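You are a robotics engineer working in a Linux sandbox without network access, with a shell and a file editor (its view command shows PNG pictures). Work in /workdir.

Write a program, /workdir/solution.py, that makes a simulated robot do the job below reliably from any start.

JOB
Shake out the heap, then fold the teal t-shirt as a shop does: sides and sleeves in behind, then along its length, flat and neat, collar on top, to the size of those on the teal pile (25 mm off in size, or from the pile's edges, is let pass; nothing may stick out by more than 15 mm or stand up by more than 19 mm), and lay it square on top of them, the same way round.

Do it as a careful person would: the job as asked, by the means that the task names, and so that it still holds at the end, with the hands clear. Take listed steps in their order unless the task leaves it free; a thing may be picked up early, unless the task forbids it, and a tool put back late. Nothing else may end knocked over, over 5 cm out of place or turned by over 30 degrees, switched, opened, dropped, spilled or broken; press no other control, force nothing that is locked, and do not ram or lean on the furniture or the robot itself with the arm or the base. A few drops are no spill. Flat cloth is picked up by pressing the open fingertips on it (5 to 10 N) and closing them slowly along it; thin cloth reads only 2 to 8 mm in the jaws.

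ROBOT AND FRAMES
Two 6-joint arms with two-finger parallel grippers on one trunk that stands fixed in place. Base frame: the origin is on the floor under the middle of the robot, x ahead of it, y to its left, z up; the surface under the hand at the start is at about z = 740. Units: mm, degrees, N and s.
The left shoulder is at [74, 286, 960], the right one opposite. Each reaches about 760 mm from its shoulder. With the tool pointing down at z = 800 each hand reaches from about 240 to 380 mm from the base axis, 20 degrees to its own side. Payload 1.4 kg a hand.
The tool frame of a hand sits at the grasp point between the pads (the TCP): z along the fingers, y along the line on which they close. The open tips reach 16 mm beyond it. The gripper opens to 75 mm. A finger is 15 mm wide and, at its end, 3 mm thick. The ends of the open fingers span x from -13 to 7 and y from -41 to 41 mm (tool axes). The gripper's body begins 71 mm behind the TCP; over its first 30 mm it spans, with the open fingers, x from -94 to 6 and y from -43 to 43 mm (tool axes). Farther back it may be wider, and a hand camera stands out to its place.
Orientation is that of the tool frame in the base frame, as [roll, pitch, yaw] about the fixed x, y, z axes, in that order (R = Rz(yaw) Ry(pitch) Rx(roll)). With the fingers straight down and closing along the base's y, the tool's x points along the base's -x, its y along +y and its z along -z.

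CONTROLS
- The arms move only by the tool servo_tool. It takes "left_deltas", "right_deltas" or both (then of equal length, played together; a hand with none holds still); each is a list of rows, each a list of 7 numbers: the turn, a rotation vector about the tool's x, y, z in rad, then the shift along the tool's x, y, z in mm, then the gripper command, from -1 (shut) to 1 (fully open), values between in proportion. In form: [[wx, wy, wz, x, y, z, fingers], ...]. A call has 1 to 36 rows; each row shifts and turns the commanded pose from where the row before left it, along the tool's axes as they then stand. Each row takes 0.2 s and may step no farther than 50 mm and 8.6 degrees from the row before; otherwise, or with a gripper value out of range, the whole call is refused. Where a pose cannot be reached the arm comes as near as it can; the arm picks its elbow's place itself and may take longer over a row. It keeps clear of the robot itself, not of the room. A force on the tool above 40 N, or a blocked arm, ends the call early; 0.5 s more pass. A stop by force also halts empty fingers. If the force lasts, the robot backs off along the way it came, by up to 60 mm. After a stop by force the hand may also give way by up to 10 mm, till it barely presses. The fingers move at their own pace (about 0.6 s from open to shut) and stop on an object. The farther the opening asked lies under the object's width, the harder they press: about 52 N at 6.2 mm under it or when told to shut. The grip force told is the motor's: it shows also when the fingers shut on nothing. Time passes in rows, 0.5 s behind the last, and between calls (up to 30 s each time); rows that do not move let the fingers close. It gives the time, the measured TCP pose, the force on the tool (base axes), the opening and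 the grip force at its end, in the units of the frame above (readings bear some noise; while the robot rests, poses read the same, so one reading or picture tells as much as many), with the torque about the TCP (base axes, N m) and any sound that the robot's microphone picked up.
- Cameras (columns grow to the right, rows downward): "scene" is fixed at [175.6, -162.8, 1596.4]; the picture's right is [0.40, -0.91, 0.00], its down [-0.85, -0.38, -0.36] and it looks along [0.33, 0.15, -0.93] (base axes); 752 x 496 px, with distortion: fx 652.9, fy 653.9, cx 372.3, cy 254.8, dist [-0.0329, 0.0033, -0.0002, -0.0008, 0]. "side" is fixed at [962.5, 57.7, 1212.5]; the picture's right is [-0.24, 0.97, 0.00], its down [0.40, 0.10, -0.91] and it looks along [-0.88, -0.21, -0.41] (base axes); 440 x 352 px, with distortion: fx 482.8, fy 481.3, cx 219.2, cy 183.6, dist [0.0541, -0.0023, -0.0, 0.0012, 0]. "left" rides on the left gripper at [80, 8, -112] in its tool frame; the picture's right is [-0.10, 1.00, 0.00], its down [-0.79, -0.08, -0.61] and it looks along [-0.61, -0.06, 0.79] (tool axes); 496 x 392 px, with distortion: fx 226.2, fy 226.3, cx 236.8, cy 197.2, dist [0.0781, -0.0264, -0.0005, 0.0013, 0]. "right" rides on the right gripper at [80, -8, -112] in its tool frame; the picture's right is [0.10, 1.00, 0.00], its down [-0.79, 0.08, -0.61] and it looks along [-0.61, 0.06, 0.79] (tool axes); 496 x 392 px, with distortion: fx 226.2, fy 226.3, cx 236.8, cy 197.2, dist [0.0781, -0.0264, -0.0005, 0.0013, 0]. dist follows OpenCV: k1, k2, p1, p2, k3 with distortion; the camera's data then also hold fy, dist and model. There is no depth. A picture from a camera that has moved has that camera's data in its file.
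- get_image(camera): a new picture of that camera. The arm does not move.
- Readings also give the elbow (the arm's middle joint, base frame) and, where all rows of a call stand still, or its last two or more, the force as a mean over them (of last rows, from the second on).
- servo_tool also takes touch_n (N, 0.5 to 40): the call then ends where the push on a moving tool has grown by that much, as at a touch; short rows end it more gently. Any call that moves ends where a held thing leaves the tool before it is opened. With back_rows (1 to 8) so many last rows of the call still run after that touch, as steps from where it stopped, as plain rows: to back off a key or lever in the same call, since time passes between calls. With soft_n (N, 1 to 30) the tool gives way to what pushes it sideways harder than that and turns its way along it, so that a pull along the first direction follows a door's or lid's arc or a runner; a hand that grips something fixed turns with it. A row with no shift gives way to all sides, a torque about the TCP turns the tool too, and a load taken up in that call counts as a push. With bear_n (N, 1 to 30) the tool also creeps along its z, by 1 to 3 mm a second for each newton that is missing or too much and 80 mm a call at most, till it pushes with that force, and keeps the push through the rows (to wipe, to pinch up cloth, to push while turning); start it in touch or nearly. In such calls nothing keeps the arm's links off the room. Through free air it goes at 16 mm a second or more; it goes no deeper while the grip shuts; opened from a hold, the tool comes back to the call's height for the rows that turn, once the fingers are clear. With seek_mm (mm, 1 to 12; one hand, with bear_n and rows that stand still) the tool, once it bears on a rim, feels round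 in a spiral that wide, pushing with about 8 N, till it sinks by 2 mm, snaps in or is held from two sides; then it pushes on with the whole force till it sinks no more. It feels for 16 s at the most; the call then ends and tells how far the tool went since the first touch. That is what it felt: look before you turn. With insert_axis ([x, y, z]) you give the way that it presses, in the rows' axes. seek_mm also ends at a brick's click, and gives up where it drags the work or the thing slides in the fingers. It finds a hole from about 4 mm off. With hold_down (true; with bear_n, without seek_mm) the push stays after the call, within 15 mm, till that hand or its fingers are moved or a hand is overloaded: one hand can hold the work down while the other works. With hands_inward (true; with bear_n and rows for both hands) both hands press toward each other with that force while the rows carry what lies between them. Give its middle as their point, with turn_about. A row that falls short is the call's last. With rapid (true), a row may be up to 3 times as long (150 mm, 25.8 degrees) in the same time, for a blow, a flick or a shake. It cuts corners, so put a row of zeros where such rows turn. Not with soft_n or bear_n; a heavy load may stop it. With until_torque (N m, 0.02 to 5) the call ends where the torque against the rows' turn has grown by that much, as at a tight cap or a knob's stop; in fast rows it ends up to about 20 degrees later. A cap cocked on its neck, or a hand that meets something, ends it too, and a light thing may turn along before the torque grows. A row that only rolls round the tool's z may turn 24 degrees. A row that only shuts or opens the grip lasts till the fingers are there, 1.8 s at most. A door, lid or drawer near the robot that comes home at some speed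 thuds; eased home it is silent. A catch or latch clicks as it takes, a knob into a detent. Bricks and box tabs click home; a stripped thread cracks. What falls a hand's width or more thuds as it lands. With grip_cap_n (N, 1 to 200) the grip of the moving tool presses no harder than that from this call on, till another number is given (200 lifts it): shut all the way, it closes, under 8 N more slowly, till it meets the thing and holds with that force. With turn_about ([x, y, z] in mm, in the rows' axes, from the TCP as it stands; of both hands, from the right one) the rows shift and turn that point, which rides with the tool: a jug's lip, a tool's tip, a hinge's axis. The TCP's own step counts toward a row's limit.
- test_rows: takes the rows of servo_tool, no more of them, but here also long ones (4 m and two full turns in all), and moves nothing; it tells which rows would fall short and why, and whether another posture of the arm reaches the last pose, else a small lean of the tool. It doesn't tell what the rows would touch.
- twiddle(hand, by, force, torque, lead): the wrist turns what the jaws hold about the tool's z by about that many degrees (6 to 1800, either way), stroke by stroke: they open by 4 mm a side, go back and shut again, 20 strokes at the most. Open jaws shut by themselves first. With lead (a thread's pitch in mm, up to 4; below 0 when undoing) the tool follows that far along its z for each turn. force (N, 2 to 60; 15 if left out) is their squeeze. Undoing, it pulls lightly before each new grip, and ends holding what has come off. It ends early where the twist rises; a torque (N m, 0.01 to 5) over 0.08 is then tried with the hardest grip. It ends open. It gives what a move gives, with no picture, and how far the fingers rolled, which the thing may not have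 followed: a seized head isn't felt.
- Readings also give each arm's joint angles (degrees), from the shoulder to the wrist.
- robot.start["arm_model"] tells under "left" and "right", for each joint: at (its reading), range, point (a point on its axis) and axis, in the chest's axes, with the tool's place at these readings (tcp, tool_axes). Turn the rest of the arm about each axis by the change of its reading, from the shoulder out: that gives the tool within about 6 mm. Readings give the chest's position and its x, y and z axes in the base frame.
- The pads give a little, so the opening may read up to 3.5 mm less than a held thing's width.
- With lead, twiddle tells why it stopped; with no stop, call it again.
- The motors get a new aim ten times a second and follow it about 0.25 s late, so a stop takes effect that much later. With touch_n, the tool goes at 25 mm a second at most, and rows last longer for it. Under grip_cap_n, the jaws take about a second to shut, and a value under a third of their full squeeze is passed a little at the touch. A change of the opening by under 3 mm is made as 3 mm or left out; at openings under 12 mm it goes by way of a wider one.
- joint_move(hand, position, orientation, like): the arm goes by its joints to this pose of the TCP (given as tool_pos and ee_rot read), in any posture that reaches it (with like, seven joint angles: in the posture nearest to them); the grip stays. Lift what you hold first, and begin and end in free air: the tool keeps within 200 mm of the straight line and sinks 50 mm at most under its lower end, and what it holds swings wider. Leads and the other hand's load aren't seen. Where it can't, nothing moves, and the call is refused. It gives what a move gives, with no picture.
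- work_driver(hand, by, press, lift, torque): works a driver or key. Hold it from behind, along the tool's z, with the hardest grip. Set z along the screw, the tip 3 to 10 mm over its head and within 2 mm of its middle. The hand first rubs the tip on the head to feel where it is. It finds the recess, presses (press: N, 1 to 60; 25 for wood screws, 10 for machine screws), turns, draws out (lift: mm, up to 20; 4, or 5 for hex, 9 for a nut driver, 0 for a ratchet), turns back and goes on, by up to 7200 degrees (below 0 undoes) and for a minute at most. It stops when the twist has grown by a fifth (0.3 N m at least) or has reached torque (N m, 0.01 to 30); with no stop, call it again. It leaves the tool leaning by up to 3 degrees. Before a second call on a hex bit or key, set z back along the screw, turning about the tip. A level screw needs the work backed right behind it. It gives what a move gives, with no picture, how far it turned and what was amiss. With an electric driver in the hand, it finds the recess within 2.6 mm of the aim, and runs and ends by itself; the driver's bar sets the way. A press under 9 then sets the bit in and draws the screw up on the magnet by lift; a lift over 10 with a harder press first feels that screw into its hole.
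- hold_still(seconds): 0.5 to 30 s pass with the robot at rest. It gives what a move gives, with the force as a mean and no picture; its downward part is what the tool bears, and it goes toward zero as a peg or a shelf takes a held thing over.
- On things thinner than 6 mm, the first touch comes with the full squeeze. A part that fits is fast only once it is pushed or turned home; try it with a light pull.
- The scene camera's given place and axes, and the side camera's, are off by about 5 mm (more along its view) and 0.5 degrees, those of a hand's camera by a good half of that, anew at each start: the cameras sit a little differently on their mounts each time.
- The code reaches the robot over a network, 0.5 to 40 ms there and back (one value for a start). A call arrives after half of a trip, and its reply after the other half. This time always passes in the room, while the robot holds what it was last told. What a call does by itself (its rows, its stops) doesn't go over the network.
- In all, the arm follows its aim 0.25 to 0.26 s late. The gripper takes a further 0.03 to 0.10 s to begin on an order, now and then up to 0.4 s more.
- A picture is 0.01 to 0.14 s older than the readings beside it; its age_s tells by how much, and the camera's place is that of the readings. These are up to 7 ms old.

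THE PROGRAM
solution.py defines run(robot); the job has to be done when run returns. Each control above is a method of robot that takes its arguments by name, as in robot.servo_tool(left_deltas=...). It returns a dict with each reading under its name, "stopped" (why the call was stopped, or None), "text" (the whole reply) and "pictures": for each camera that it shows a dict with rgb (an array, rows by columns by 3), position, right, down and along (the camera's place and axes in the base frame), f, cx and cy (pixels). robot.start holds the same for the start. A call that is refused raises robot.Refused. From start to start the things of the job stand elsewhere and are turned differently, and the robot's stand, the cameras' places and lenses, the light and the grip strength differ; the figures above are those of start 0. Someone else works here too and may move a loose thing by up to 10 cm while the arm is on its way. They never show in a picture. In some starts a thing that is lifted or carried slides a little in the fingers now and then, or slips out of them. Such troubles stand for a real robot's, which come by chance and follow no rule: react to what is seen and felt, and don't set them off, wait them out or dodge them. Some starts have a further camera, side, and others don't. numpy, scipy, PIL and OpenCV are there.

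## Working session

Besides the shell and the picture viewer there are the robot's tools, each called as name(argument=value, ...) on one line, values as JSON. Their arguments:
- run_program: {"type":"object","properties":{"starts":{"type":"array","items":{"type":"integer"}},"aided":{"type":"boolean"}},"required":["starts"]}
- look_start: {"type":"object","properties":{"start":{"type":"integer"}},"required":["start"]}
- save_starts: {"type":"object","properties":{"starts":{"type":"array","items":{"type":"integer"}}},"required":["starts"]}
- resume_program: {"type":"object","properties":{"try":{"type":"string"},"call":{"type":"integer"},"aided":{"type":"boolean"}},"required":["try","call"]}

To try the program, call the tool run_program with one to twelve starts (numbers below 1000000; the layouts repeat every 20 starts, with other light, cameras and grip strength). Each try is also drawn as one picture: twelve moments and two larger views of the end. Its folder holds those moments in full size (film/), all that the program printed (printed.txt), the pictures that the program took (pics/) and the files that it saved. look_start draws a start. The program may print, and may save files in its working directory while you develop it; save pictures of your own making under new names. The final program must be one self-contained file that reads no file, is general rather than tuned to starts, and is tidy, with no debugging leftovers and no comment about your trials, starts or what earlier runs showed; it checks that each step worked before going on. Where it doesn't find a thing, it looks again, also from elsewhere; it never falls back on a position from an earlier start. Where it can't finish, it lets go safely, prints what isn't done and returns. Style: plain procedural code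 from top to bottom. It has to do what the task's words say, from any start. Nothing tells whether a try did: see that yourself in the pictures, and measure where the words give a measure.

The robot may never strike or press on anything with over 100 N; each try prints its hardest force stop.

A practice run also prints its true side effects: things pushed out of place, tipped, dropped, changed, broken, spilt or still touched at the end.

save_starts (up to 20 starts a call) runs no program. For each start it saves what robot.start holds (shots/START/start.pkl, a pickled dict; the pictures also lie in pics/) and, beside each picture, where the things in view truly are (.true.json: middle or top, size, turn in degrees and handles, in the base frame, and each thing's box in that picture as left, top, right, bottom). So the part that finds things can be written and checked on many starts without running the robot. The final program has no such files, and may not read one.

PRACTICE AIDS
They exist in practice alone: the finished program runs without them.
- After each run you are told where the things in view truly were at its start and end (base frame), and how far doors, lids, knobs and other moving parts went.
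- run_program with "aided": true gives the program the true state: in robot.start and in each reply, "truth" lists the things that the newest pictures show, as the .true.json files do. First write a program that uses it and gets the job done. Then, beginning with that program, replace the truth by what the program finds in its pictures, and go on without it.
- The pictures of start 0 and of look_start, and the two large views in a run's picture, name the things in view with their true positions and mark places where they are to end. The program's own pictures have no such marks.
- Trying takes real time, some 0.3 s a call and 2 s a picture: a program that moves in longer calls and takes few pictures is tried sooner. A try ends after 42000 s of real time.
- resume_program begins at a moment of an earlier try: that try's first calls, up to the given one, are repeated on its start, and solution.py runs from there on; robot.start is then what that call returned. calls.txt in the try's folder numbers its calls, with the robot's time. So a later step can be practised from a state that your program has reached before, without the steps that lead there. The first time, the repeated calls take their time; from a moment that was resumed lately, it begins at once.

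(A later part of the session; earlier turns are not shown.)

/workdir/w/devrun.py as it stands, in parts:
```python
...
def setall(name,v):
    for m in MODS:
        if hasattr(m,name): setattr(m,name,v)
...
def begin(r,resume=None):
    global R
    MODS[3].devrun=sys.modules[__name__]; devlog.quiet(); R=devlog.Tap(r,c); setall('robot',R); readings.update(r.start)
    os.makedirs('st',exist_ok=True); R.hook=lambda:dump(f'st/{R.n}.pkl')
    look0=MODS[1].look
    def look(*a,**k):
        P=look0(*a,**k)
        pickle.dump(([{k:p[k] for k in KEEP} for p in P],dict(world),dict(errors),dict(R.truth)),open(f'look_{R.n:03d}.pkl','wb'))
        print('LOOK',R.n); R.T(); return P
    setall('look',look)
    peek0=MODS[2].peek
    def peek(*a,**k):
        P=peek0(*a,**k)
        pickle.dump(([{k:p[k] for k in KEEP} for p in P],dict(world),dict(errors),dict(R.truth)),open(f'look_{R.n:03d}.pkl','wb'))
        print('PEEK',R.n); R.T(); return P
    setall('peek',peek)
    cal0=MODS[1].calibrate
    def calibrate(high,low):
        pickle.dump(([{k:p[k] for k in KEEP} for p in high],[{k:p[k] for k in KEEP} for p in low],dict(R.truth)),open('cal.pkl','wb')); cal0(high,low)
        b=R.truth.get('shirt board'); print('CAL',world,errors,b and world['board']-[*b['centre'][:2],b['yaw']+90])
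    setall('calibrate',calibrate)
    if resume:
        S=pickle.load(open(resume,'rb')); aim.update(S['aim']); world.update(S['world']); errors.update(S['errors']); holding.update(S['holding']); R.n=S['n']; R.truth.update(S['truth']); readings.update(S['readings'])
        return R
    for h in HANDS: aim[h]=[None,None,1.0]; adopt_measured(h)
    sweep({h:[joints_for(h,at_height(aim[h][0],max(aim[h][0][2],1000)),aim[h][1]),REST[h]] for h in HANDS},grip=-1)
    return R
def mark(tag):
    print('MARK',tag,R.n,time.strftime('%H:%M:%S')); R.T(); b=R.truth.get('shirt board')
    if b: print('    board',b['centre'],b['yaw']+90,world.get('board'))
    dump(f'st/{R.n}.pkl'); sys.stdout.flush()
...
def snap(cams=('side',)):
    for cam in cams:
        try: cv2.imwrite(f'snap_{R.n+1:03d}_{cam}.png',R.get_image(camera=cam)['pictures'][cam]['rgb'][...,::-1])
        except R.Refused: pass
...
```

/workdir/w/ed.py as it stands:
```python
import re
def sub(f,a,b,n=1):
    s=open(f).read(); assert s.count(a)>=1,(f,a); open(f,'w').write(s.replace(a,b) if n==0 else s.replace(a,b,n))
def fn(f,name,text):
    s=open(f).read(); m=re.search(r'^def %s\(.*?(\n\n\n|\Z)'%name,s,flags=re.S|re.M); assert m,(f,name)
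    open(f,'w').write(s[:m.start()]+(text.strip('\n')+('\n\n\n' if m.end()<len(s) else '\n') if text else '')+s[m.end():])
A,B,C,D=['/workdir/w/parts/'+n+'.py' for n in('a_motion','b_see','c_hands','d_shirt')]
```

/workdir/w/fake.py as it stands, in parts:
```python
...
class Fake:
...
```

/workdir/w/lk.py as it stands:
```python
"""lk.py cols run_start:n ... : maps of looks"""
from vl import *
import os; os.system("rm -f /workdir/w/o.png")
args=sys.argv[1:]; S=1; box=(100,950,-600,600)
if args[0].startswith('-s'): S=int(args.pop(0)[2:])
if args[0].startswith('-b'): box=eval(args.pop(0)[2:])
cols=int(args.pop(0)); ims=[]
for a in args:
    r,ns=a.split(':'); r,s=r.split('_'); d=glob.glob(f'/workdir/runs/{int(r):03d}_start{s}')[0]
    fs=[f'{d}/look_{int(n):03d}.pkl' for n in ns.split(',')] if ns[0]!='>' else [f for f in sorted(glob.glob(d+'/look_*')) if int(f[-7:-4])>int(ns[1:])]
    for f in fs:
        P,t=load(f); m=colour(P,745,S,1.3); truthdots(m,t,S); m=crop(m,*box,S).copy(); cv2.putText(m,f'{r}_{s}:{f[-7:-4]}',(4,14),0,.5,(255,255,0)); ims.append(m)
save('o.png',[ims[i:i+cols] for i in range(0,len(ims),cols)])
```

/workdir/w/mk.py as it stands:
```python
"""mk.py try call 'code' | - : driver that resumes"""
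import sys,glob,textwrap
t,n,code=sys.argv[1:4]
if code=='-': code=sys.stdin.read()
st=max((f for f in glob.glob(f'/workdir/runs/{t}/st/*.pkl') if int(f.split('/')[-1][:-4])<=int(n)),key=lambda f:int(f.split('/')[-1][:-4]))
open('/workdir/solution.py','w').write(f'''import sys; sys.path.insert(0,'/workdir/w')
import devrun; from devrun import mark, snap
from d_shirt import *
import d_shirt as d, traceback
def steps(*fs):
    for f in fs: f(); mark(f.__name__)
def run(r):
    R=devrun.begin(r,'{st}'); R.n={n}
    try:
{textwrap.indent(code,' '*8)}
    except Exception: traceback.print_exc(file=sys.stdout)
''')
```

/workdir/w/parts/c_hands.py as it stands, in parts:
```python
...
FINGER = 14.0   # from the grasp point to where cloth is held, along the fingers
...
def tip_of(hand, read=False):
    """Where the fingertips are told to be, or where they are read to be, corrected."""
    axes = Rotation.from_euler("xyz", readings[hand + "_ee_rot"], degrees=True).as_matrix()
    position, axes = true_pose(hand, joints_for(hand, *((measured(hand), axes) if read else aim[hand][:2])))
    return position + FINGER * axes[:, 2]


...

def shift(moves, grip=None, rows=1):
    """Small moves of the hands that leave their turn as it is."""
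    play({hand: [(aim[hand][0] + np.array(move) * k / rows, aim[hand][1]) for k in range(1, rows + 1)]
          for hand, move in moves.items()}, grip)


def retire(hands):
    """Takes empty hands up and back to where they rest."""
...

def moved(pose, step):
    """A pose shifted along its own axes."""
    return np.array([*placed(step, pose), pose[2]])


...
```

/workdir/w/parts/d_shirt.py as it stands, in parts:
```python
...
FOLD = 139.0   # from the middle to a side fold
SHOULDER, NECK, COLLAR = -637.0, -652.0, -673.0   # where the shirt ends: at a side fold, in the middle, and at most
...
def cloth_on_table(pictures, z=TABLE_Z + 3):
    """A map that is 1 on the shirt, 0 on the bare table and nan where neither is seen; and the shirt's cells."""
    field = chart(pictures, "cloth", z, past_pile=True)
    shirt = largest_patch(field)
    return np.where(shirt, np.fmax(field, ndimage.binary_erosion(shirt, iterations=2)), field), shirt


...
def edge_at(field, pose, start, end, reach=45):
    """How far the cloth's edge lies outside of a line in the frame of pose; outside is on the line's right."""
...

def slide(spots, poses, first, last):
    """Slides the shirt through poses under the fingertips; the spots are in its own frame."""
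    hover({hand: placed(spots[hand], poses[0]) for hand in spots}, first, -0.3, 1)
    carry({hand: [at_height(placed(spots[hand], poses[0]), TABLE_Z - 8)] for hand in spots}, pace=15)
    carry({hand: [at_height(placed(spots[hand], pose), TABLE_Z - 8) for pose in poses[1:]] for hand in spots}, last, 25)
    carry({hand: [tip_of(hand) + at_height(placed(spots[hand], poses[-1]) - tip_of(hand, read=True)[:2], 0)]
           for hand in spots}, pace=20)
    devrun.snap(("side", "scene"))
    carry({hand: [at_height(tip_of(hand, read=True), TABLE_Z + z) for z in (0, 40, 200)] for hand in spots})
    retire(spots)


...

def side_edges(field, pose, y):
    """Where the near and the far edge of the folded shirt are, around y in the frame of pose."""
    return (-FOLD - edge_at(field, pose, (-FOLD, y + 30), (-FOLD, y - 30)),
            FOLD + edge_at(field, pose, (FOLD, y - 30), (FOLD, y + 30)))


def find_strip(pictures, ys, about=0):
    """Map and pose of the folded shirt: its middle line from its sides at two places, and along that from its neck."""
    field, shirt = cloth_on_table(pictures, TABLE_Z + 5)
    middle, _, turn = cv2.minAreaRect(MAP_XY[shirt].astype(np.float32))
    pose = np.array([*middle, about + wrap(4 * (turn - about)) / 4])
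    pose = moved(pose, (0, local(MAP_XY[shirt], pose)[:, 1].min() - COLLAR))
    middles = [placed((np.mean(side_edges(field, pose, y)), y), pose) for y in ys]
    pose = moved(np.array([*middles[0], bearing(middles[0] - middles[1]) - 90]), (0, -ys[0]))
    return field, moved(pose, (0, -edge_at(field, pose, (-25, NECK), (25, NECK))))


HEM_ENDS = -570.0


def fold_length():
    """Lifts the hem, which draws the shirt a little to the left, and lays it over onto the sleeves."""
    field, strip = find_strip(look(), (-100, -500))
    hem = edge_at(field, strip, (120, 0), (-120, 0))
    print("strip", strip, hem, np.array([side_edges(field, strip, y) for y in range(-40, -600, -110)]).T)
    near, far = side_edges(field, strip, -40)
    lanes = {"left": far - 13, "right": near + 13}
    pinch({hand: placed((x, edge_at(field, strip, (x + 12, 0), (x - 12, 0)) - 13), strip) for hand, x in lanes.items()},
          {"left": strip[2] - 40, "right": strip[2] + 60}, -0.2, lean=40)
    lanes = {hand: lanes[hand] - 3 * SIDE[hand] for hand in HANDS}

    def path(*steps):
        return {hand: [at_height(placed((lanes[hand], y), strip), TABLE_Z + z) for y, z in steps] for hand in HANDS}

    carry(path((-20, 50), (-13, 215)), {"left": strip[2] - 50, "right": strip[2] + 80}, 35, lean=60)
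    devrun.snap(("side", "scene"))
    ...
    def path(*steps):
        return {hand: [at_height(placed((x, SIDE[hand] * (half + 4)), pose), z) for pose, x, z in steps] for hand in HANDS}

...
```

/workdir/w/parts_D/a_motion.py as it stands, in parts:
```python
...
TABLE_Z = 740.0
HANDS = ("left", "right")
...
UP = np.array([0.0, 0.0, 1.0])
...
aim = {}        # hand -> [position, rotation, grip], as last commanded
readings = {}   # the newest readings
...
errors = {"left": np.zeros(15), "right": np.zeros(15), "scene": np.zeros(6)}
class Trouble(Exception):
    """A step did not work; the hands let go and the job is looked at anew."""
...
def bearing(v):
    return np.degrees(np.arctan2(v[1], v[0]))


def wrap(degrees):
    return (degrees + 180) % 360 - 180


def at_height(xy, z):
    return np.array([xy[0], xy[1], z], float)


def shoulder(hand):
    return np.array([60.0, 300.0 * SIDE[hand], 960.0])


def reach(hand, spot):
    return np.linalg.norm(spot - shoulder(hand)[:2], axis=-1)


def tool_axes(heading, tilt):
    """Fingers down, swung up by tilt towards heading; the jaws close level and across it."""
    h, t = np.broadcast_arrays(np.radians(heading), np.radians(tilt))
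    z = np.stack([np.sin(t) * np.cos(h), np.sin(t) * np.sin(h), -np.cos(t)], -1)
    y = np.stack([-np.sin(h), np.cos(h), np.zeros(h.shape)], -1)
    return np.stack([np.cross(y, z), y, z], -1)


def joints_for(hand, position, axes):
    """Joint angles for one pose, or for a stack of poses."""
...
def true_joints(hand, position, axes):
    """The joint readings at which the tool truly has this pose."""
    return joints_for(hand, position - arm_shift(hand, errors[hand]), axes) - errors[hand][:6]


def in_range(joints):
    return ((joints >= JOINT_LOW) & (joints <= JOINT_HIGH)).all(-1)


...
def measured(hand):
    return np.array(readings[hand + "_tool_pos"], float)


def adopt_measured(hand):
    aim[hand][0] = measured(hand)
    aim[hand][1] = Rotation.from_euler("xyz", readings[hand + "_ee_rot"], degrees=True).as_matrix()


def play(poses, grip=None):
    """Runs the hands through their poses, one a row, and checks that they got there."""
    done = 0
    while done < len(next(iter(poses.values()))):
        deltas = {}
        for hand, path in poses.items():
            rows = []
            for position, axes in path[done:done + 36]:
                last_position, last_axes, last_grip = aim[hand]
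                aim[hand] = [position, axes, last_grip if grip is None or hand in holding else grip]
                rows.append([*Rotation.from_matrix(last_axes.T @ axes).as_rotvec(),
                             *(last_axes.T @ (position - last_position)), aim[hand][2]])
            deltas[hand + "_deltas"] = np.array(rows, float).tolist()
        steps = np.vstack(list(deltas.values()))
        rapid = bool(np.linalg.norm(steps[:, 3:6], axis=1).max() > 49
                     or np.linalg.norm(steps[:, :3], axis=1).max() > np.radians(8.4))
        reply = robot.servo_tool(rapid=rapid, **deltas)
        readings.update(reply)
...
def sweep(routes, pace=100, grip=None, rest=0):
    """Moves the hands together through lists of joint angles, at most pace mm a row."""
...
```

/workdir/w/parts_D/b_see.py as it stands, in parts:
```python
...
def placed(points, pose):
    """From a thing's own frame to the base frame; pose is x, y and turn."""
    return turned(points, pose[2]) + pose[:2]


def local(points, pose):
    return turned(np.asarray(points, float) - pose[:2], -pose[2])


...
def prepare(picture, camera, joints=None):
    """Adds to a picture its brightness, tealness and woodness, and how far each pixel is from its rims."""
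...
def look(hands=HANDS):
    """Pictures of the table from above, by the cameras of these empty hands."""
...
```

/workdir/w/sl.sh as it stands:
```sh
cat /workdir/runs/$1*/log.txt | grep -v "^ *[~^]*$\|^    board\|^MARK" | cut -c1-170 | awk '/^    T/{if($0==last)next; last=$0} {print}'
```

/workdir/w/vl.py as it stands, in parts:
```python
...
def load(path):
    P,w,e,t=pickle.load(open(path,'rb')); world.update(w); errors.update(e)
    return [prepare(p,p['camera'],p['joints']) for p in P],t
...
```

View /workdir/w/o2.png

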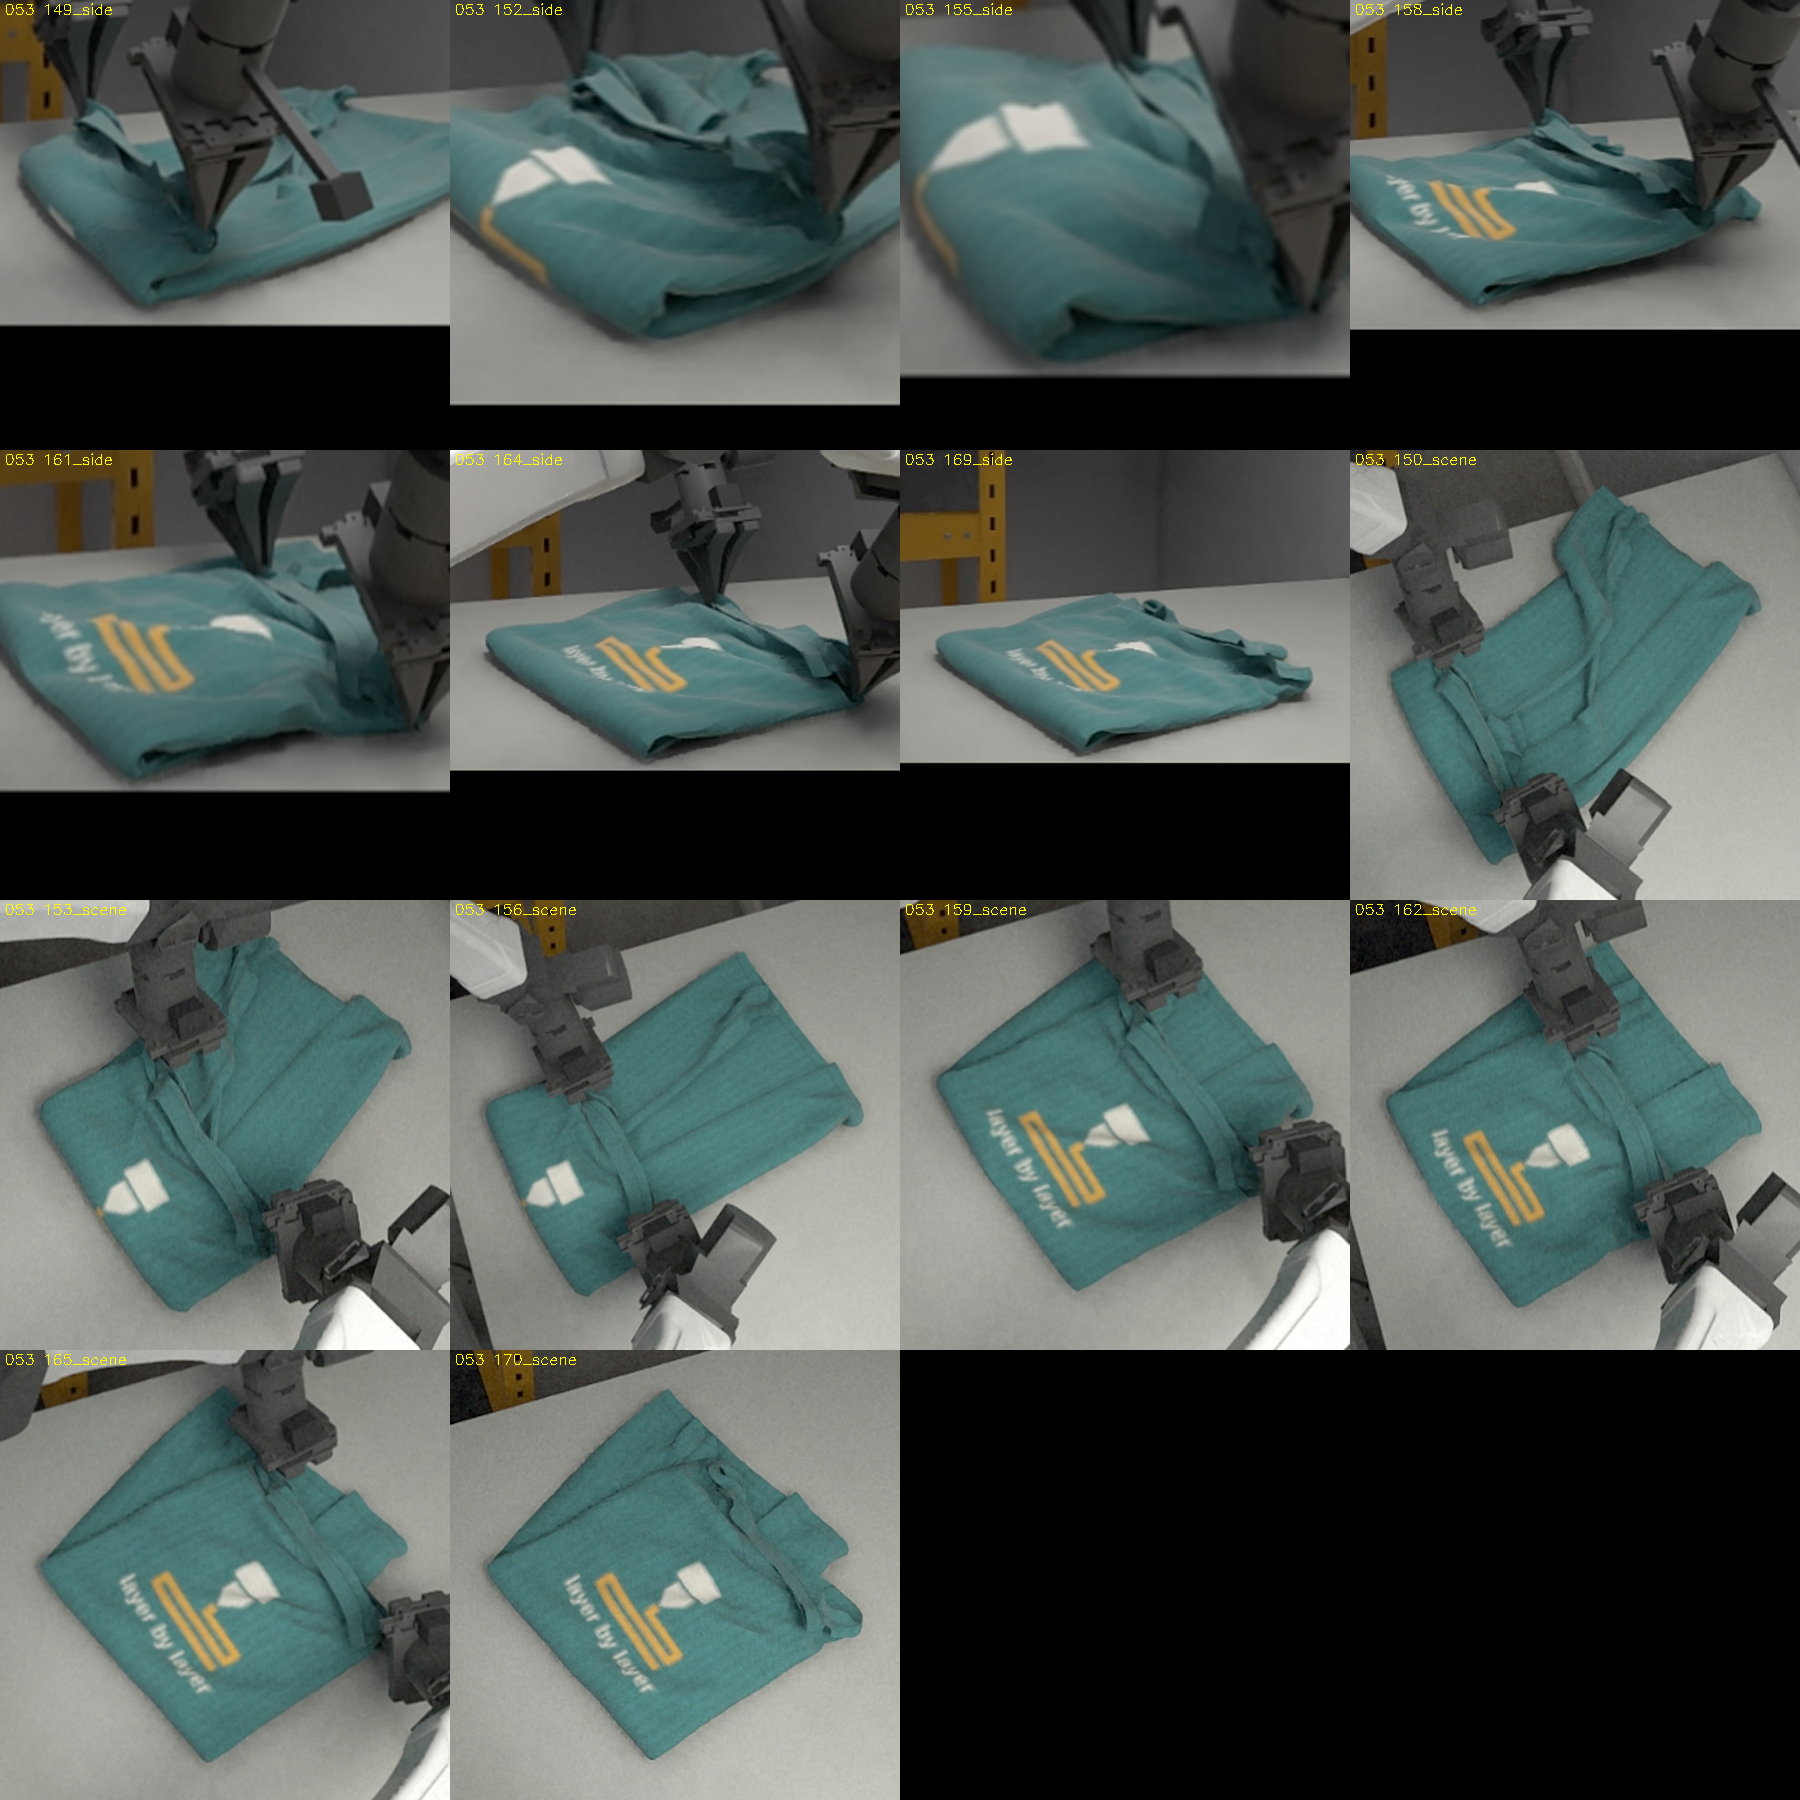

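```bash
cd /workdir; ls shots shots/0 shots/0/pics; python3 - <<'E'
import json,glob
for s in (0,5,12):
    f=glob.glob(f'shots/{s}/**/*scene*.true.json',recursive=True)[0]
    for t in (lambda j:j if isinstance(j,list) else j.get('things',j))(json.load(open(f))): print(s,str(t)[:230])
E
python3 - <<'E'
import pickle,glob,numpy as np
np.set_printoptions(precision=1,suppress=True)
for f in sorted(glob.glob('/workdir/w/cal_*.pkl')):
    W,E=pickle.load(open(f,'rb')); t=W['table']; a=np.radians(t[2]); e=lambda s,y:t[0]+s*400/np.cos(a)-(y-t[1])*np.tan(a)
    print(f[-6:-4],t,W['board'],'near',[round(e(-1,y)) for y in(-300,0,200)],'far',[round(e(1,y)) for y in(-300,0,200)],'left',[round(t[1]+700/np.cos(a)+(x-t[0])*np.tan(a)) for x in (250,600,900)])
E
```

```text
shots:
0
1
10
11
12
13
14
15
16
17
18
19
2
3
4
5
6
7
8
9

shots/0:
pics
start.pkl

shots/0/pics:
000_left.json
000_left.png
000_left.true.json
000_right.json
000_right.png
000_right.true.json
000_scene.json
000_scene.png
000_scene.true.json
000_side.json
000_side.png
000_side.true.json
0 {'name': 'teal t-shirt', 'centre': [497.0, -159.0, 784.0], 'corners': [[594.0, -72.0, 750.0], [440.0, -79.0, 801.0], [406.0, -229.0, 743.0], [621.0, -259.0, 747.0]], 'top_z': 884.0, 'own_corners': [[482.0, -252.0, 744.0], [482.0, 
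0 {'name': 'folded teal t-shirt', 'centre': [355.0, -511.0, 777.0], 'size': [286.0, 372.0, 20.0], 'yaw': -103.0, 'tilt': 0, 'foot_top_z': [768.0, 787.0], 'box': [652, 331, 759, 511]}
0 {'name': 'folded teal t-shirt', 'centre': [360.0, -518.0, 758.0], 'size': [286.0, 372.0, 20.0], 'yaw': -105.0, 'tilt': 0, 'foot_top_z': [748.0, 768.0], 'box': [667, 332, 716, 351]}
0 {'name': 'shirt board', 'centre': [362.0, -517.0, 744.0], 'size': [320.0, 390.0, 8.0], 'yaw': -104.0, 'tilt': 0, 'foot_top_z': [740.0, 748.0], 'box': [510, 301, 759, 512]}
5 {'name': 'teal t-shirt', 'centre': [487.0, -131.0, 784.0], 'corners': [[571.0, -52.0, 743.0], [353.0, -45.0, 747.0], [401.0, -228.0, 750.0], [553.0, -205.0, 801.0]], 'top_z': 884.0, 'own_corners': [[493.0, -37.0, 744.0], [504.0, -
12 {'name': 'teal t-shirt', 'centre': [468.0, 49.0, 784.0], 'corners': [[510.0, 172.0, 750.0], [379.0, 91.0, 801.0], [422.0, -56.0, 743.0], [625.0, 22.0, 747.0]], 'top_z': 884.0, 'own_corners': [[500.0, -40.0, 744.0], [448.0, 55.0, 7
12 {'name': 'folded teal t-shirt', 'centre': [536.0, -378.0, 777.0], 'size': [286.0, 372.0, 20.0], 'yaw': -75.0, 'tilt': 0, 'foot_top_z': [768.0, 787.0], 'box': [349, -3, 592, 120]}
12 {'name': 'folded teal t-shirt', 'centre': [544.0, -382.0, 758.0], 'size': [286.0, 372.0, 20.0], 'yaw': -78.0, 'tilt': 0, 'foot_top_z': [748.0, 768.0], 'box': [347, 0, 385, 57]}
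12 {'name': 'shirt board', 'centre': [545.0, -380.0, 744.0], 'size': [320.0, 390.0, 8.0], 'yaw': -77.0, 'tilt': 0, 'foot_top_z': [740.0, 748.0], 'box': [308, -3, 585, 167]}
20 [ 554.4 -423.   -14.6] [ 362.2 -516.2  -13.8] near [173, 251, 304] far [1000, 1078, 1130] left [380, 289, 210]
21 [ 539.6 -382.8   -7.8] [ 363.7 -507.2   -8.8] near [147, 188, 215] far [955, 996, 1023] left [363, 315, 275]
22 [ 549.4 -372.7   -3.8] [ 388.1 -548.3    5.3] near [153, 173, 186] far [955, 975, 988] left [349, 326, 306]
24 [ 535.8 -423.8  -12. ] [ 343.  -600.5   -5.7] near [153, 217, 260] far [971, 1035, 1078] left [353, 278, 214]
25 [ 524.2 -399.2   -9. ] [ 344.2 -551.5  -11.8] near [135, 182, 214] far [945, 992, 1024] left [353, 297, 250]
27 [ 521.7 -416.4  -12. ] [ 329.4 -583.     0.7] near [138, 201, 244] far [955, 1019, 1062] left [357, 283, 219]
29 [ 536.8 -385.    -7.5] [ 362.6 -573.9  -10.6] near [145, 184, 210] far [951, 991, 1017] left [359, 313, 273]
32 [ 648.3 -148.8   14.1] [ 548.3 -381.5   13. ] near [274, 199, 148] far [1099, 1023, 973] left [473, 561, 636]
33 [ 645.7 -194.3    9.8] [ 575.6 -346.2   16.5] near [258, 206, 172] far [1070, 1018, 983] left [448, 508, 560]
34 [ 650.3 -170.8   12.3] [ 518.2 -383.6    9.4] near [269, 203, 160] far [1088, 1022, 979] left [458, 535, 600]
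38 [ 637.7 -214.6   10. ] [ 515.4 -419.9   18.7] near [247, 194, 158] far [1059, 1006, 971] left [428, 490, 543]
39 [ 664.4 -174.6   11.9] [ 539.2 -372.9   18.7] near [282, 219, 177] far [1100, 1036, 994] left [453, 527, 590]
```

```bash
cd /workdir; python3 w/hm.py 53_25:183; python3 - <<'E'
import cv2,glob,numpy as np
f=sorted(glob.glob('/workdir/runs/053_start25/pics/*left.png'))[-6:]; print(f)
a=cv2.imread('/workdir/w/o3.png'); ims=[cv2.resize(cv2.imread(x),None,fx=a.shape[0]/392,fy=a.shape[0]/392) for x in (f[1],f[3])]
cv2.imwrite('/workdir/w/o3.png',np.hstack([a]+[i[:a.shape[0]] for i in ims]))
E
```

```text
['/workdir/runs/053_start25/pics/203_left.png', '/workdir/runs/053_start25/pics/205_left.png', '/workdir/runs/053_start25/pics/207_left.png', '/workdir/runs/053_start25/pics/209_left.png', '/workdir/runs/053_start25/pics/211_left.png', '/workdir/runs/053_start25/pics/213_left.png']
```

View /workdir/w/o3.png

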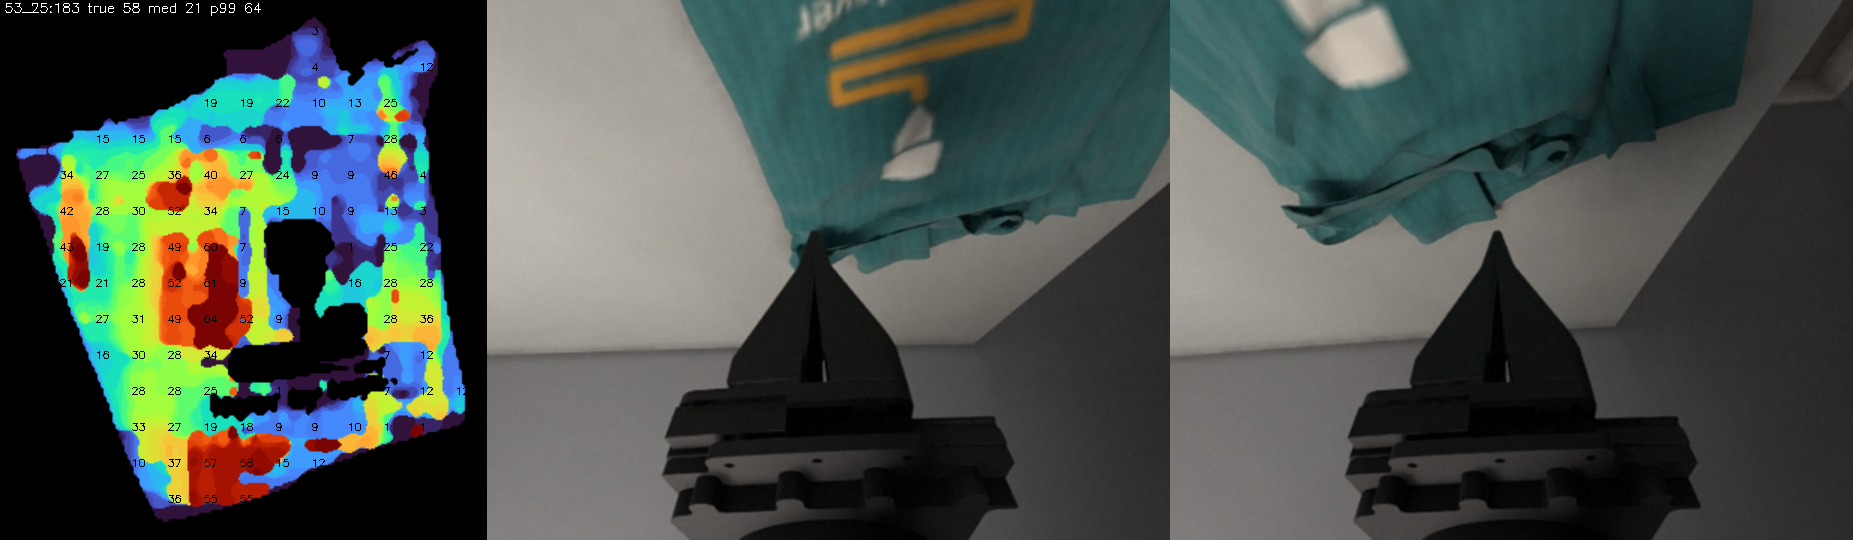

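```bash
cd /workdir; python3 - <<'E'
import sys; sys.path.insert(0,'w')
from ed import *
s=open(D).read(); i=s.index('def slide('); open(D,'w').write(s[:i]+'''def side_edges(field, pose, y):
    """Where the two side folds are, around y in the frame of pose."""
    return (-FOLD - edge_at(field, pose, (-FOLD, y + 30), (-FOLD, y - 30)),
            FOLD + edge_at(field, pose, (FOLD, y - 30), (FOLD, y + 30)))


def find_strip(pictures, ys, about):
    """Map and pose of the folded shirt: its middle line from its sides at two places, and along that from its neck."""
    field, shirt = cloth_on_table(pictures, TABLE_Z + 5)
    middle, _, turn = cv2.minAreaRect(MAP_XY[shirt].astype(np.float32))
    pose = np.array([*middle, about + wrap(4 * (turn - about)) / 4])
    pose = moved(pose, (0, local(MAP_XY[shirt], pose)[:, 1].min() - COLLAR))
    middles = [placed((np.mean(side_edges(field, pose, y)), y), pose) for y in ys]
    pose = moved(np.array([*middles[0], about + wrap(bearing(middles[0] - middles[1]) - 90 - about)]), (0, -ys[0]))
    return field, moved(pose, (0, -edge_at(field, pose, (-25, NECK), (25, NECK))))


def swing_round():
    """Turns the shirt till its collar points to the robot: the left hand is the pivot, the right one goes round it."""
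    strip, pivot, spot = world["strip"], np.array([-10, -185]), np.array([50, -565])
    poses = [moved(pose, -pivot) for pose in np.linspace(moved(strip, pivot), (712, 100, -93), 31)]

    def stances(step, z):
        pose, stretch = poses[step], min(8, 2 * step)
        return {"left": (at_height(placed(pivot, pose), TABLE_Z + z), -17, 36, 3.5 * step - 52),
                "right": (at_height(placed(spot - (0, stretch), pose), TABLE_Z + z), pose[2] + 45, max(0, 27 - 1.5 * step), 0)}

    retire(HANDS)
    guide([stances(0, 150), stances(0, 40)], 100, {"left": -1, "right": -0.2})
    guide([stances(step, -8) for step in range(31)], 30)
    devrun.snap(("side", "scene"))
    for hand in ("right", "left"):
        shift({hand: measured(hand) - aim[hand][0] + 50 * UP}, rows=2)
        retire([hand])
''')
s=open(C).read(); i=s.index('def shift('); open(C,'w').write(s[:i]+'''def guide(steps, pace, grip=None):
    """Moves the hands through exact stances: place of the fingertips, heading, tilt, and roll about the fingers."""
    routes = {hand: [] for hand in steps[0]}
    for step in steps:
        for hand, (tip, heading, tilt, roll) in step.items():
            axes = tool_axes(heading, tilt) @ Rotation.from_euler("z", roll, degrees=True).as_matrix()
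            routes[hand].append(true_joints(hand, tip - FINGER * axes[:, 2], axes))
            if not in_range(routes[hand][-1]):
                raise Trouble(f"the {hand} hand cannot reach {np.round(tip)}")
    sweep(routes, pace, grip)


'''+s[i:])
sub(A,'''                aim[hand] = [position, axes, last_grip if grip is None or hand in holding else grip]''','''                aim[hand] = [position, axes, last_grip if grip is None or hand in holding else grips[hand]]''')
sub(A,'''    done = 0
''','''    grips, done = grip if isinstance(grip, dict) else dict.fromkeys(HANDS, grip), 0
''')
E
cat > w/ft.py <<'E'
"""ft.py state 'code': run code on the fake robot"""
import sys,pickle,types; sys.path[:0]=['/workdir/w','/workdir/w/parts']
import fake, devrun
from d_shirt import *
import d_shirt as d
def setup(st):
    global r
    S=pickle.load(open(f'/workdir/runs/{st}.pkl','rb')); world.update(S['world']); errors.update(S['errors'])
    r=fake.Fake(); devrun.setall('robot',r); readings.update(r.start); d.devrun=types.SimpleNamespace(snap=lambda *a:print({h:(tip_of(h),joints_for(h,*aim[h][:2])) for h in HANDS}))
    for h in HANDS: aim[h]=[None,None,1.0]; adopt_measured(h)
def pics(f):
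    P,W,E,T=pickle.load(open(f'/workdir/runs/{f}.pkl','rb')); return [prepare(p,p['camera'],p['joints']) for p in P]
if __name__=='__main__': setup(sys.argv[1]); exec(sys.argv[2])
E
python3 w/ft.py 046_start25/st/128 'swing_round()'
python3 w/mk.py 046_start25 128 - <<'E'
steps(swing_round); P=d.look(); field,strip=find_strip(P,(-250,-520),-90); print(strip, [side_edges(field,strip,y) for y in range(-40,-600,-110)]); world['strip']=strip; mark('seen')
E
```

```text
Traceback (most recent call last):
  File "/workdir/w/ft.py", line 13, in <module>
    if __name__=='__main__': setup(sys.argv[1]); exec(sys.argv[2])
                                                 ~~~~^^^^^^^^^^^^^
  File "<string>", line 1, in <module>
  File "/workdir/w/parts/d_shirt.py", line 309, in swing_round
    guide([stances(0, 150), stances(0, 40)], 100, {"left": -1, "right": -0.2})
    ~~~~~^^^^^^^^^^^^^^^^^^^^^^^^^^^^^^^^^^^^^^^^^^^^^^^^^^^^^^^^^^^^^^^^^^^^^
  File "/workdir/w/parts/c_hands.py", line 92, in guide
    raise Trouble(f"the {hand} hand cannot reach {np.round(tip)}")
a_motion.Trouble: the right hand cannot reach [ 710. -333.  890.]
```

```bash
cd /workdir; python3 - <<'E'
import sys; sys.path.insert(0,'w')
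from ed import *
sub(A,'''grips[hand]]''','''grip]''')
sub(A,'''    grips, done = grip if isinstance(grip, dict) else dict.fromkeys(HANDS, grip), 0
''','''    done = 0
''')
sub(C,'def moved(','''def slide(spots, poses):
    """Slides cloth through poses under the shut fingertips, which turn with it; the spots are in its own frame."""
    def stances(pose, z):
        result = {}
        for hand, spot in spots.items():
            tip = placed(spot, pose)
            outward = bearing(tip - shoulder(hand)[:2])
            result[hand] = (at_height(tip, TABLE_Z + z), outward, max(0, reach(hand, tip) - 470) / 5.2,
                            outward + (poses[0][2] + poses[-1][2]) / 2 - pose[2])
        return result

    guide([stances(poses[0], 170), stances(poses[0], 50)], 100, -1)
    guide([stances(pose, -8) for pose in poses], 30)
    shift({hand: at_height(placed(spot, poses[-1]) - tip_of(hand, read=True)[:2], 0) / 2 for hand, spot in spots.items()})
    devrun.snap(("side", "scene"))
    for hand in sorted(spots, key=lambda hand: tip_of(hand)[0]):
        shift({hand: measured(hand) - aim[hand][0]})
        shift({hand: 50 * UP})
        retire([hand])


def moved(''')
fn(D,'swing_round','''
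def swing_round():
    """Turns the shirt till its collar points to the robot: the left hand is the pivot, the right one goes round it."""
    pivot = np.array([-10, -185])
    retire(HANDS)
    slide({"left": pivot, "right": (30, -565)},
          [moved(pose, -pivot) for pose in np.linspace(moved(world["strip"], pivot), (705, 100, -93), 19)])
''')
E
python3 w/ft.py 046_start25/st/128 'swing_round()'
```

```text
Traceback (most recent call last):
  File "/workdir/w/ft.py", line 13, in <module>
    if __name__=='__main__': setup(sys.argv[1]); exec(sys.argv[2])
                                                 ~~~~^^^^^^^^^^^^^
  File "<string>", line 1, in <module>
  File "/workdir/w/parts/d_shirt.py", line 302, in swing_round
    slide({"left": pivot, "right": (30, -565)},
    ~~~~~^^^^^^^^^^^^^^^^^^^^^^^^^^^^^^^^^^^^^^
  File "/workdir/w/parts/c_hands.py", line 191, in slide
    guide([stances(poses[0], 170), stances(poses[0], 50)], 100, -1)
    ~~~~~^^^^^^^^^^^^^^^^^^^^^^^^^^^^^^^^^^^^^^^^^^^^^^^^^^^^^^^^^^
  File "/workdir/w/parts/c_hands.py", line 92, in guide
    raise Trouble(f"the {hand} hand cannot reach {np.round(tip)}")
a_motion.Trouble: the right hand cannot reach [ 690. -333.  910.]
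```

```bash
cd /workdir; python3 w/ft.py 046_start25/st/128 '
print(errors)
for h in HANDS: errors[h]*=0
for z in (-8,60,170):
  print(z,[(r,min([t for t in range(-20,90) if in_range(true_joints("left",np.array([60+r,300,740+z])-14*tool_axes(0,t)[:,2],tool_axes(0,t)))],default=None)) for r in range(400,760,30)])
for tilt in (50,58,66):
 for x in (560,600,630,660,690):
  print(tilt,x,[(y,min([h for h in range(-130,0,2) if in_range(true_joints("left",np.array([x,y,755.])-14*tool_axes(h,tilt)[:,2],tool_axes(h,tilt)@Rotation.from_euler("z",-90,degrees=True).as_matrix()))],default=None)) for y in (40,130,220)])
'
```

```text
{'left': array([-0. , -0.3, -0.2,  6.5, -1.2, -1.3, -0.1, -0.8,  2.2, -0.1, -0. , -0. , -0.3,  2.5,  2.8]), 'right': array([ 0.2, -0.2, -0.3, -1. , -0.6,  3.2, -0.1,  0.5,  1.9,  0.1,  0.1,  0.1,  0.4,  3.2, -0.1]), 'scene': array([ 0.1,  0.1,  0.1,  0. , -0.9, -0.1])}
-8 [(400, -19), (430, -13), (460, -6), (490, 1), (520, 8), (550, 14), (580, 21), (610, 28), (640, 35), (670, 43), (700, 51), (730, 62)]
60 [(400, -16), (430, -10), (460, -4), (490, 3), (520, 10), (550, 16), (580, 23), (610, 29), (640, 36), (670, 43), (700, 51), (730, 60)]
170 [(400, -4), (430, 0), (460, 5), (490, 11), (520, 17), (550, 23), (580, 30), (610, 36), (640, 42), (670, 49), (700, 56), (730, 64)]
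50 560 [(40, -88), (130, -88), (220, -82)]
50 600 [(40, -76), (130, -76), (220, -72)]
50 630 [(40, -68), (130, -68), (220, -64)]
50 660 [(40, -58), (130, -60), (220, -56)]
50 690 [(40, -46), (130, -50), (220, -48)]
58 560 [(40, -88), (130, -86), (220, -82)]
58 600 [(40, -80), (130, -78), (220, -74)]
58 630 [(40, -72), (130, -72), (220, -66)]
58 660 [(40, -62), (130, -64), (220, -60)]
58 690 [(40, -52), (130, -54), (220, -52)]
66 560 [(40, -90), (130, -86), (220, -80)]
66 600 [(40, -82), (130, -80), (220, -74)]
66 630 [(40, -74), (130, -72), (220, -68)]
66 660 [(40, -66), (130, -66), (220, -62)]
66 690 [(40, -56), (130, -58), (220, -54)]
```

```bash
cd /workdir; python3 - <<'E'
import sys; sys.path.insert(0,'w')
from ed import *
sub(C,'max(0, reach(hand, tip) - 470) / 5.2,','max(0, (reach(hand, tip) - 478) / 4.15 + z / 20),')
sub(D,'[-10, -185]','[-10, -200]'); sub(D,'(705, 100, -93)','(690, 110, -93)')
E
python3 w/ft.py 046_start25/st/128 'swing_round()'
```

```text
Traceback (most recent call last):
  File "/workdir/w/ft.py", line 13, in <module>
    if __name__=='__main__': setup(sys.argv[1]); exec(sys.argv[2])
                                                 ~~~~^^^^^^^^^^^^^
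  File "<string>", line 1, in <module>
  File "/workdir/w/parts/d_shirt.py", line 302, in swing_round
    slide({"left": pivot, "right": (30, -565)},
    ~~~~~^^^^^^^^^^^^^^^^^^^^^^^^^^^^^^^^^^^^^^
  File "/workdir/w/parts/c_hands.py", line 194, in slide
    devrun.snap(("side", "scene"))
    ^^^^^^
NameError: name 'devrun' is not defined
```

resume_program(try="046_start25", call=128, aided=true)

```text
start 25: the program ran to its end; ended at 193 s after 5 calls; force stops 0; side effects: shirt board was pushed out of place; shop shirt is still touched; picture: runs/054_start25/film.png
truly, at the start (base frame, mm): teal t-shirt middle [487.0, -131.0, 784.0], its own corners (two of the hem, then the upper outer ends) [[493.0, -37.0, 744.0], [504.0, -144.0, 742.0], [375.0, -33.0, 752.0], [557.0, -72.0, 741.0]], the middle of its top edge [440.0, -235.0, 745.0], 12% lying open
truly, at the end (base frame, mm): teal t-shirt middle [544.0, 89.0, 751.0], its own corners (two of the hem, then the upper outer ends) [[837.0, 219.0, 752.0], [885.0, 126.0, 749.0], [376.0, 132.0, 745.0], [410.0, 20.0, 762.0]], the middle of its top edge [280.0, 64.0, 742.0], 43% lying open
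truly, parts that move: smoked cupboard door turns from 0 (shut) to 110 (open) degrees: 0 at the start, 0 to 0 on the way, 0 at the end
```

```bash
cd /workdir; sh w/sl.sh 054; python3 w/lk.py -s2 -b150,1000,-250,400 1 '54_25:>130'
```

```text
#129 2r 181.3s 10R  |l 333,258,1112 e-1,-3,1 F-1,-0,-1 w44.6 |r 343,-298,1116 e6,2,4 F0,-1,-0 w45.2
#130 2r 183.5s 7R  |l 643,26,822 e2,-5,3 F-4,1,-0 w0.0 |r 682,-334,799 e-2,-1,5 F-3,-0,1 w0.0
#131 83r 191.3s 36  |l 684,93,783 e10,-10,22 F0,-1,2 w0.0 |r 337,47,759 e12,0,16 F-2,-4,6 w0.0
#132 14r 192.2s 2  |l 685,97,783 e10,-9,22 F2,-2,2 w0.0 |r 335,84,760 e11,0,17 F0,-1,5 w0.0
#133 11r 192.9s 1  |l 683,97,783 e12,-14,22 F2,-3,1 w0.0 |r 334,85,760 e16,1,17 F3,0,7 w0.0
Traceback (most recent call last):
  File "solution.py", line 10, in run
    steps(swing_round); P=d.look(); field,strip=find_strip(P,(-250,-520),-90); print(strip, [side_edges(field,strip,y) for y in range(-40,-600,-110)]); world['strip']=str
  File "solution.py", line 6, in steps
    for f in fs: f(); mark(f.__name__)
  File "/workdir/w/parts/d_shirt.py", line 302, in swing_round
    slide({"left": pivot, "right": (30, -565)},
  File "/workdir/w/parts/c_hands.py", line 194, in slide
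    devrun.snap(("side", "scene"))
NameError: name 'devrun' is not definedTraceback (most recent call last):
  File "/workdir/w/lk.py", line 13, in <module>
    save('o.png',[ims[i:i+cols] for i in range(0,len(ims),cols)])
    ~~~~^^^^^^^^^^^^^^^^^^^^^^^^^^^^^^^^^^^^^^^^^^^^^^^^^^^^^^^^^
  File "/workdir/w/vl.py", line 28, in save
    W=max(r.shape[1] for r in R); A=np.vstack([np.pad(r,((0,4),(0,W-r.shape[1]),(0,0))) for r in R])
ValueError: max() iterable argument is empty
```

View /workdir/w/o.png

```text
The path /workdir/w/o.png does not exist. Please provide a valid path.
```

```bash
cd /workdir; sed -i 's/MODS\[3\].devrun=sys/MODS[2].devrun=MODS[3].devrun=sys/' w/devrun.py; sed -i 's/ d.devrun=types/ devrun.MODS[2].devrun=d.devrun=types/' w/ft.py; python3 w/ft.py 046_start25/st/128 'swing_round()'
```

```text
{'left': (array([690., 110., 732.]), array([-20.2,  67.8,  62.3,   0.9,   3.6,  27.9])), 'right': (array([323.4,  89.2, 732. ]), array([49.8, 58. , 73.4, 50.1,  0.6, 92.8]))}
```

resume_program(try="046_start25", call=128, aided=true)

```text
start 25: the program ran to its end; ended at 195 s after 10 calls; force stops 0; side effects: shirt board was pushed out of place; shop shirt is still touched; picture: runs/055_start25/film.png
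truly, at the start (base frame, mm): teal t-shirt middle [487.0, -131.0, 784.0], its own corners (two of the hem, then the upper outer ends) [[493.0, -37.0, 744.0], [504.0, -144.0, 742.0], [375.0, -33.0, 752.0], [557.0, -72.0, 741.0]], the middle of its top edge [440.0, -235.0, 745.0], 12% lying open
truly, at the end (base frame, mm): teal t-shirt middle [544.0, 88.0, 750.0], its own corners (two of the hem, then the upper outer ends) [[837.0, 219.0, 752.0], [885.0, 126.0, 749.0], [376.0, 131.0, 745.0], [410.0, 17.0, 762.0]], the middle of its top edge [280.0, 63.0, 742.0], 44% lying open
truly, parts that move: smoked cupboard door turns from 0 (shut) to 110 (open) degrees: 0 at the start, 0 to 0 on the way, 0 at the end
```

```bash
cd /workdir; sh w/sl.sh 055 | tail -14; python3 w/lk.py -s2 -b150,1000,-250,400 1 '55_25:>130'
```

```text
  File "solution.py", line 6, in steps
    for f in fs: f(); mark(f.__name__)
  File "/workdir/w/parts/d_shirt.py", line 302, in swing_round
    slide({"left": pivot, "right": (30, -565)},
          [moved(pose, -pivot) for pose in np.linspace(moved(world["strip"], pivot), (690, 110, -93), 19)])
  File "/workdir/w/parts/c_hands.py", line 198, in slide
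    retire([hand])
  File "/workdir/w/parts/c_hands.py", line 109, in retire
    sweep(routes)
  File "/workdir/w/parts/a_motion.py", line 175, in sweep
    play({hand: path + path[-1:] * rest for hand, path in poses.items()}, grip)
  File "/workdir/w/parts/a_motion.py", line 154, in play
    raise Trouble(reply["stopped"] or "an arm fell short of its aim")
a_motion.Trouble: an arm fell short of its aimTraceback (most recent call last):
  File "/workdir/w/lk.py", line 13, in <module>
    save('o.png',[ims[i:i+cols] for i in range(0,len(ims),cols)])
    ~~~~^^^^^^^^^^^^^^^^^^^^^^^^^^^^^^^^^^^^^^^^^^^^^^^^^^^^^^^^^
  File "/workdir/w/vl.py", line 28, in save
    W=max(r.shape[1] for r in R); A=np.vstack([np.pad(r,((0,4),(0,W-r.shape[1]),(0,0))) for r in R])
ValueError: max() iterable argument is empty
```

View /workdir/w/o.png

```text
The path /workdir/w/o.png does not exist. Please provide a valid path.
```

```bash
cd /workdir; sh w/sl.sh 055 | grep -B2 '!!'; python3 - <<'E'
import sys; sys.path.insert(0,'w')
from ed import *
sub(C,'''    for hand in sorted(spots, key=lambda hand: tip_of(hand)[0]):
        shift({hand: measured(hand) - aim[hand][0]})
        shift({hand: 50 * UP})
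        retire([hand])
''','''    routes = {hand: [joints_for(hand, measured(hand) + z * UP, aim[hand][1]) for z in (0, 25, 50)] for hand in spots}
    sweep({hand: [*route, route[-1] + (20 * SIDE[hand], -5, 0, 0, 0, 0)] for hand, route in routes.items()})
    retire(spots)
''')
E
python3 w/ft.py 046_start25/st/128 'swing_round()'
```

```text
#136 16r 193.8s 1  |r 338,84,762 e4,-1,2 F-3,-3,2 w0.0
#137 12r 194.6s 1R  |r 334,80,798 e1,-6,-12 F2,3,-0 w0.0
   !! right hand out of reach, approached as far as the arm can: row 1 (row 1: the arm would meet the other arm; short by 7.0 mm and 0.0 degrees)
#138 12r 195.3s 8R  |r 334,80,798 e-3,380,-313 F1,1,-1 w0.0
   !! right hand out of reach, approached as far as the arm can: row 1 (row 1: the arm would meet the other arm; short by 69.0 mm and 8.0 degrees)
{'left': (array([690., 110., 732.]), array([-20.2,  67.8,  62.3,   0.9,   3.6,  27.9])), 'right': (array([323.4,  89.2, 732. ]), array([49.8, 58. , 73.4, 50.1,  0.6, 92.8]))}
```

resume_program(try="046_start25", call=128, aided=true)

```text
start 25: the program ran to its end; ended at 206 s after 16 calls; force stops 0; side effects: shirt board was pushed out of place; picture: runs/056_start25/film.png
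truly, at the start (base frame, mm): teal t-shirt middle [487.0, -131.0, 784.0], its own corners (two of the hem, then the upper outer ends) [[493.0, -37.0, 744.0], [504.0, -144.0, 742.0], [375.0, -33.0, 752.0], [557.0, -72.0, 741.0]], the middle of its top edge [440.0, -235.0, 745.0], 12% lying open
truly, at the end (base frame, mm): teal t-shirt middle [544.0, 90.0, 750.0], its own corners (two of the hem, then the upper outer ends) [[838.0, 218.0, 752.0], [885.0, 125.0, 749.0], [375.0, 133.0, 745.0], [408.0, 19.0, 762.0]], the middle of its top edge [279.0, 65.0, 742.0], 44% lying open; smoked cupboard door middle [-28.0, 478.0, 1228.0], turned to 0.0 degrees (shut 0.0, open 110.0)
truly, parts that move: smoked cupboard door turns from 0 (shut) to 110 (open) degrees: 0 at the start, 0 to 0 on the way, 0 at the end
```

```bash
cd /workdir; sh w/sl.sh 056 | tail -12; python3 w/lk.py -s2 -b150,1000,-250,400 1 '56_25:>130'
```

```text
#138 4r 199.5s 9R  |l 468,165,1035 e-2,-4,1 F-3,-1,-2 w0.0 |r 353,-117,1102 e2,-2,2 F-0,-1,0 w0.0
#141 6r 203.2s 15R  |l 372,86,1204 e2,-4,-1 F1,-0,0 w0.0 |r 439,-520,1089 e-5,-0,2 F-4,-0,-2 w0.0
#144 5r 205.6s 8R  |l 336,260,1115 e2,-2,4 F1,1,2 w0.0 |r 338,-301,1113 e1,-1,2 F-2,0,0 w0.0
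LOOK 144
Traceback (most recent call last):
  File "solution.py", line 10, in run
    steps(swing_round); P=d.look(); field,strip=find_strip(P,(-250,-520),-90); print(strip, [side_edges(field,strip,y) for y in range(-40,-600,-110)]); world['strip']=str
  File "/workdir/w/parts/d_shirt.py", line 283, in side_edges
    return (-FOLD - edge_at(field, pose, (-FOLD, y + 30), (-FOLD, y - 30)),
  File "/workdir/w/parts/d_shirt.py", line 75, in edge_at
    raise Trouble("an edge of the shirt is not where it should be")
a_motion.Trouble: an edge of the shirt is not where it should be
```

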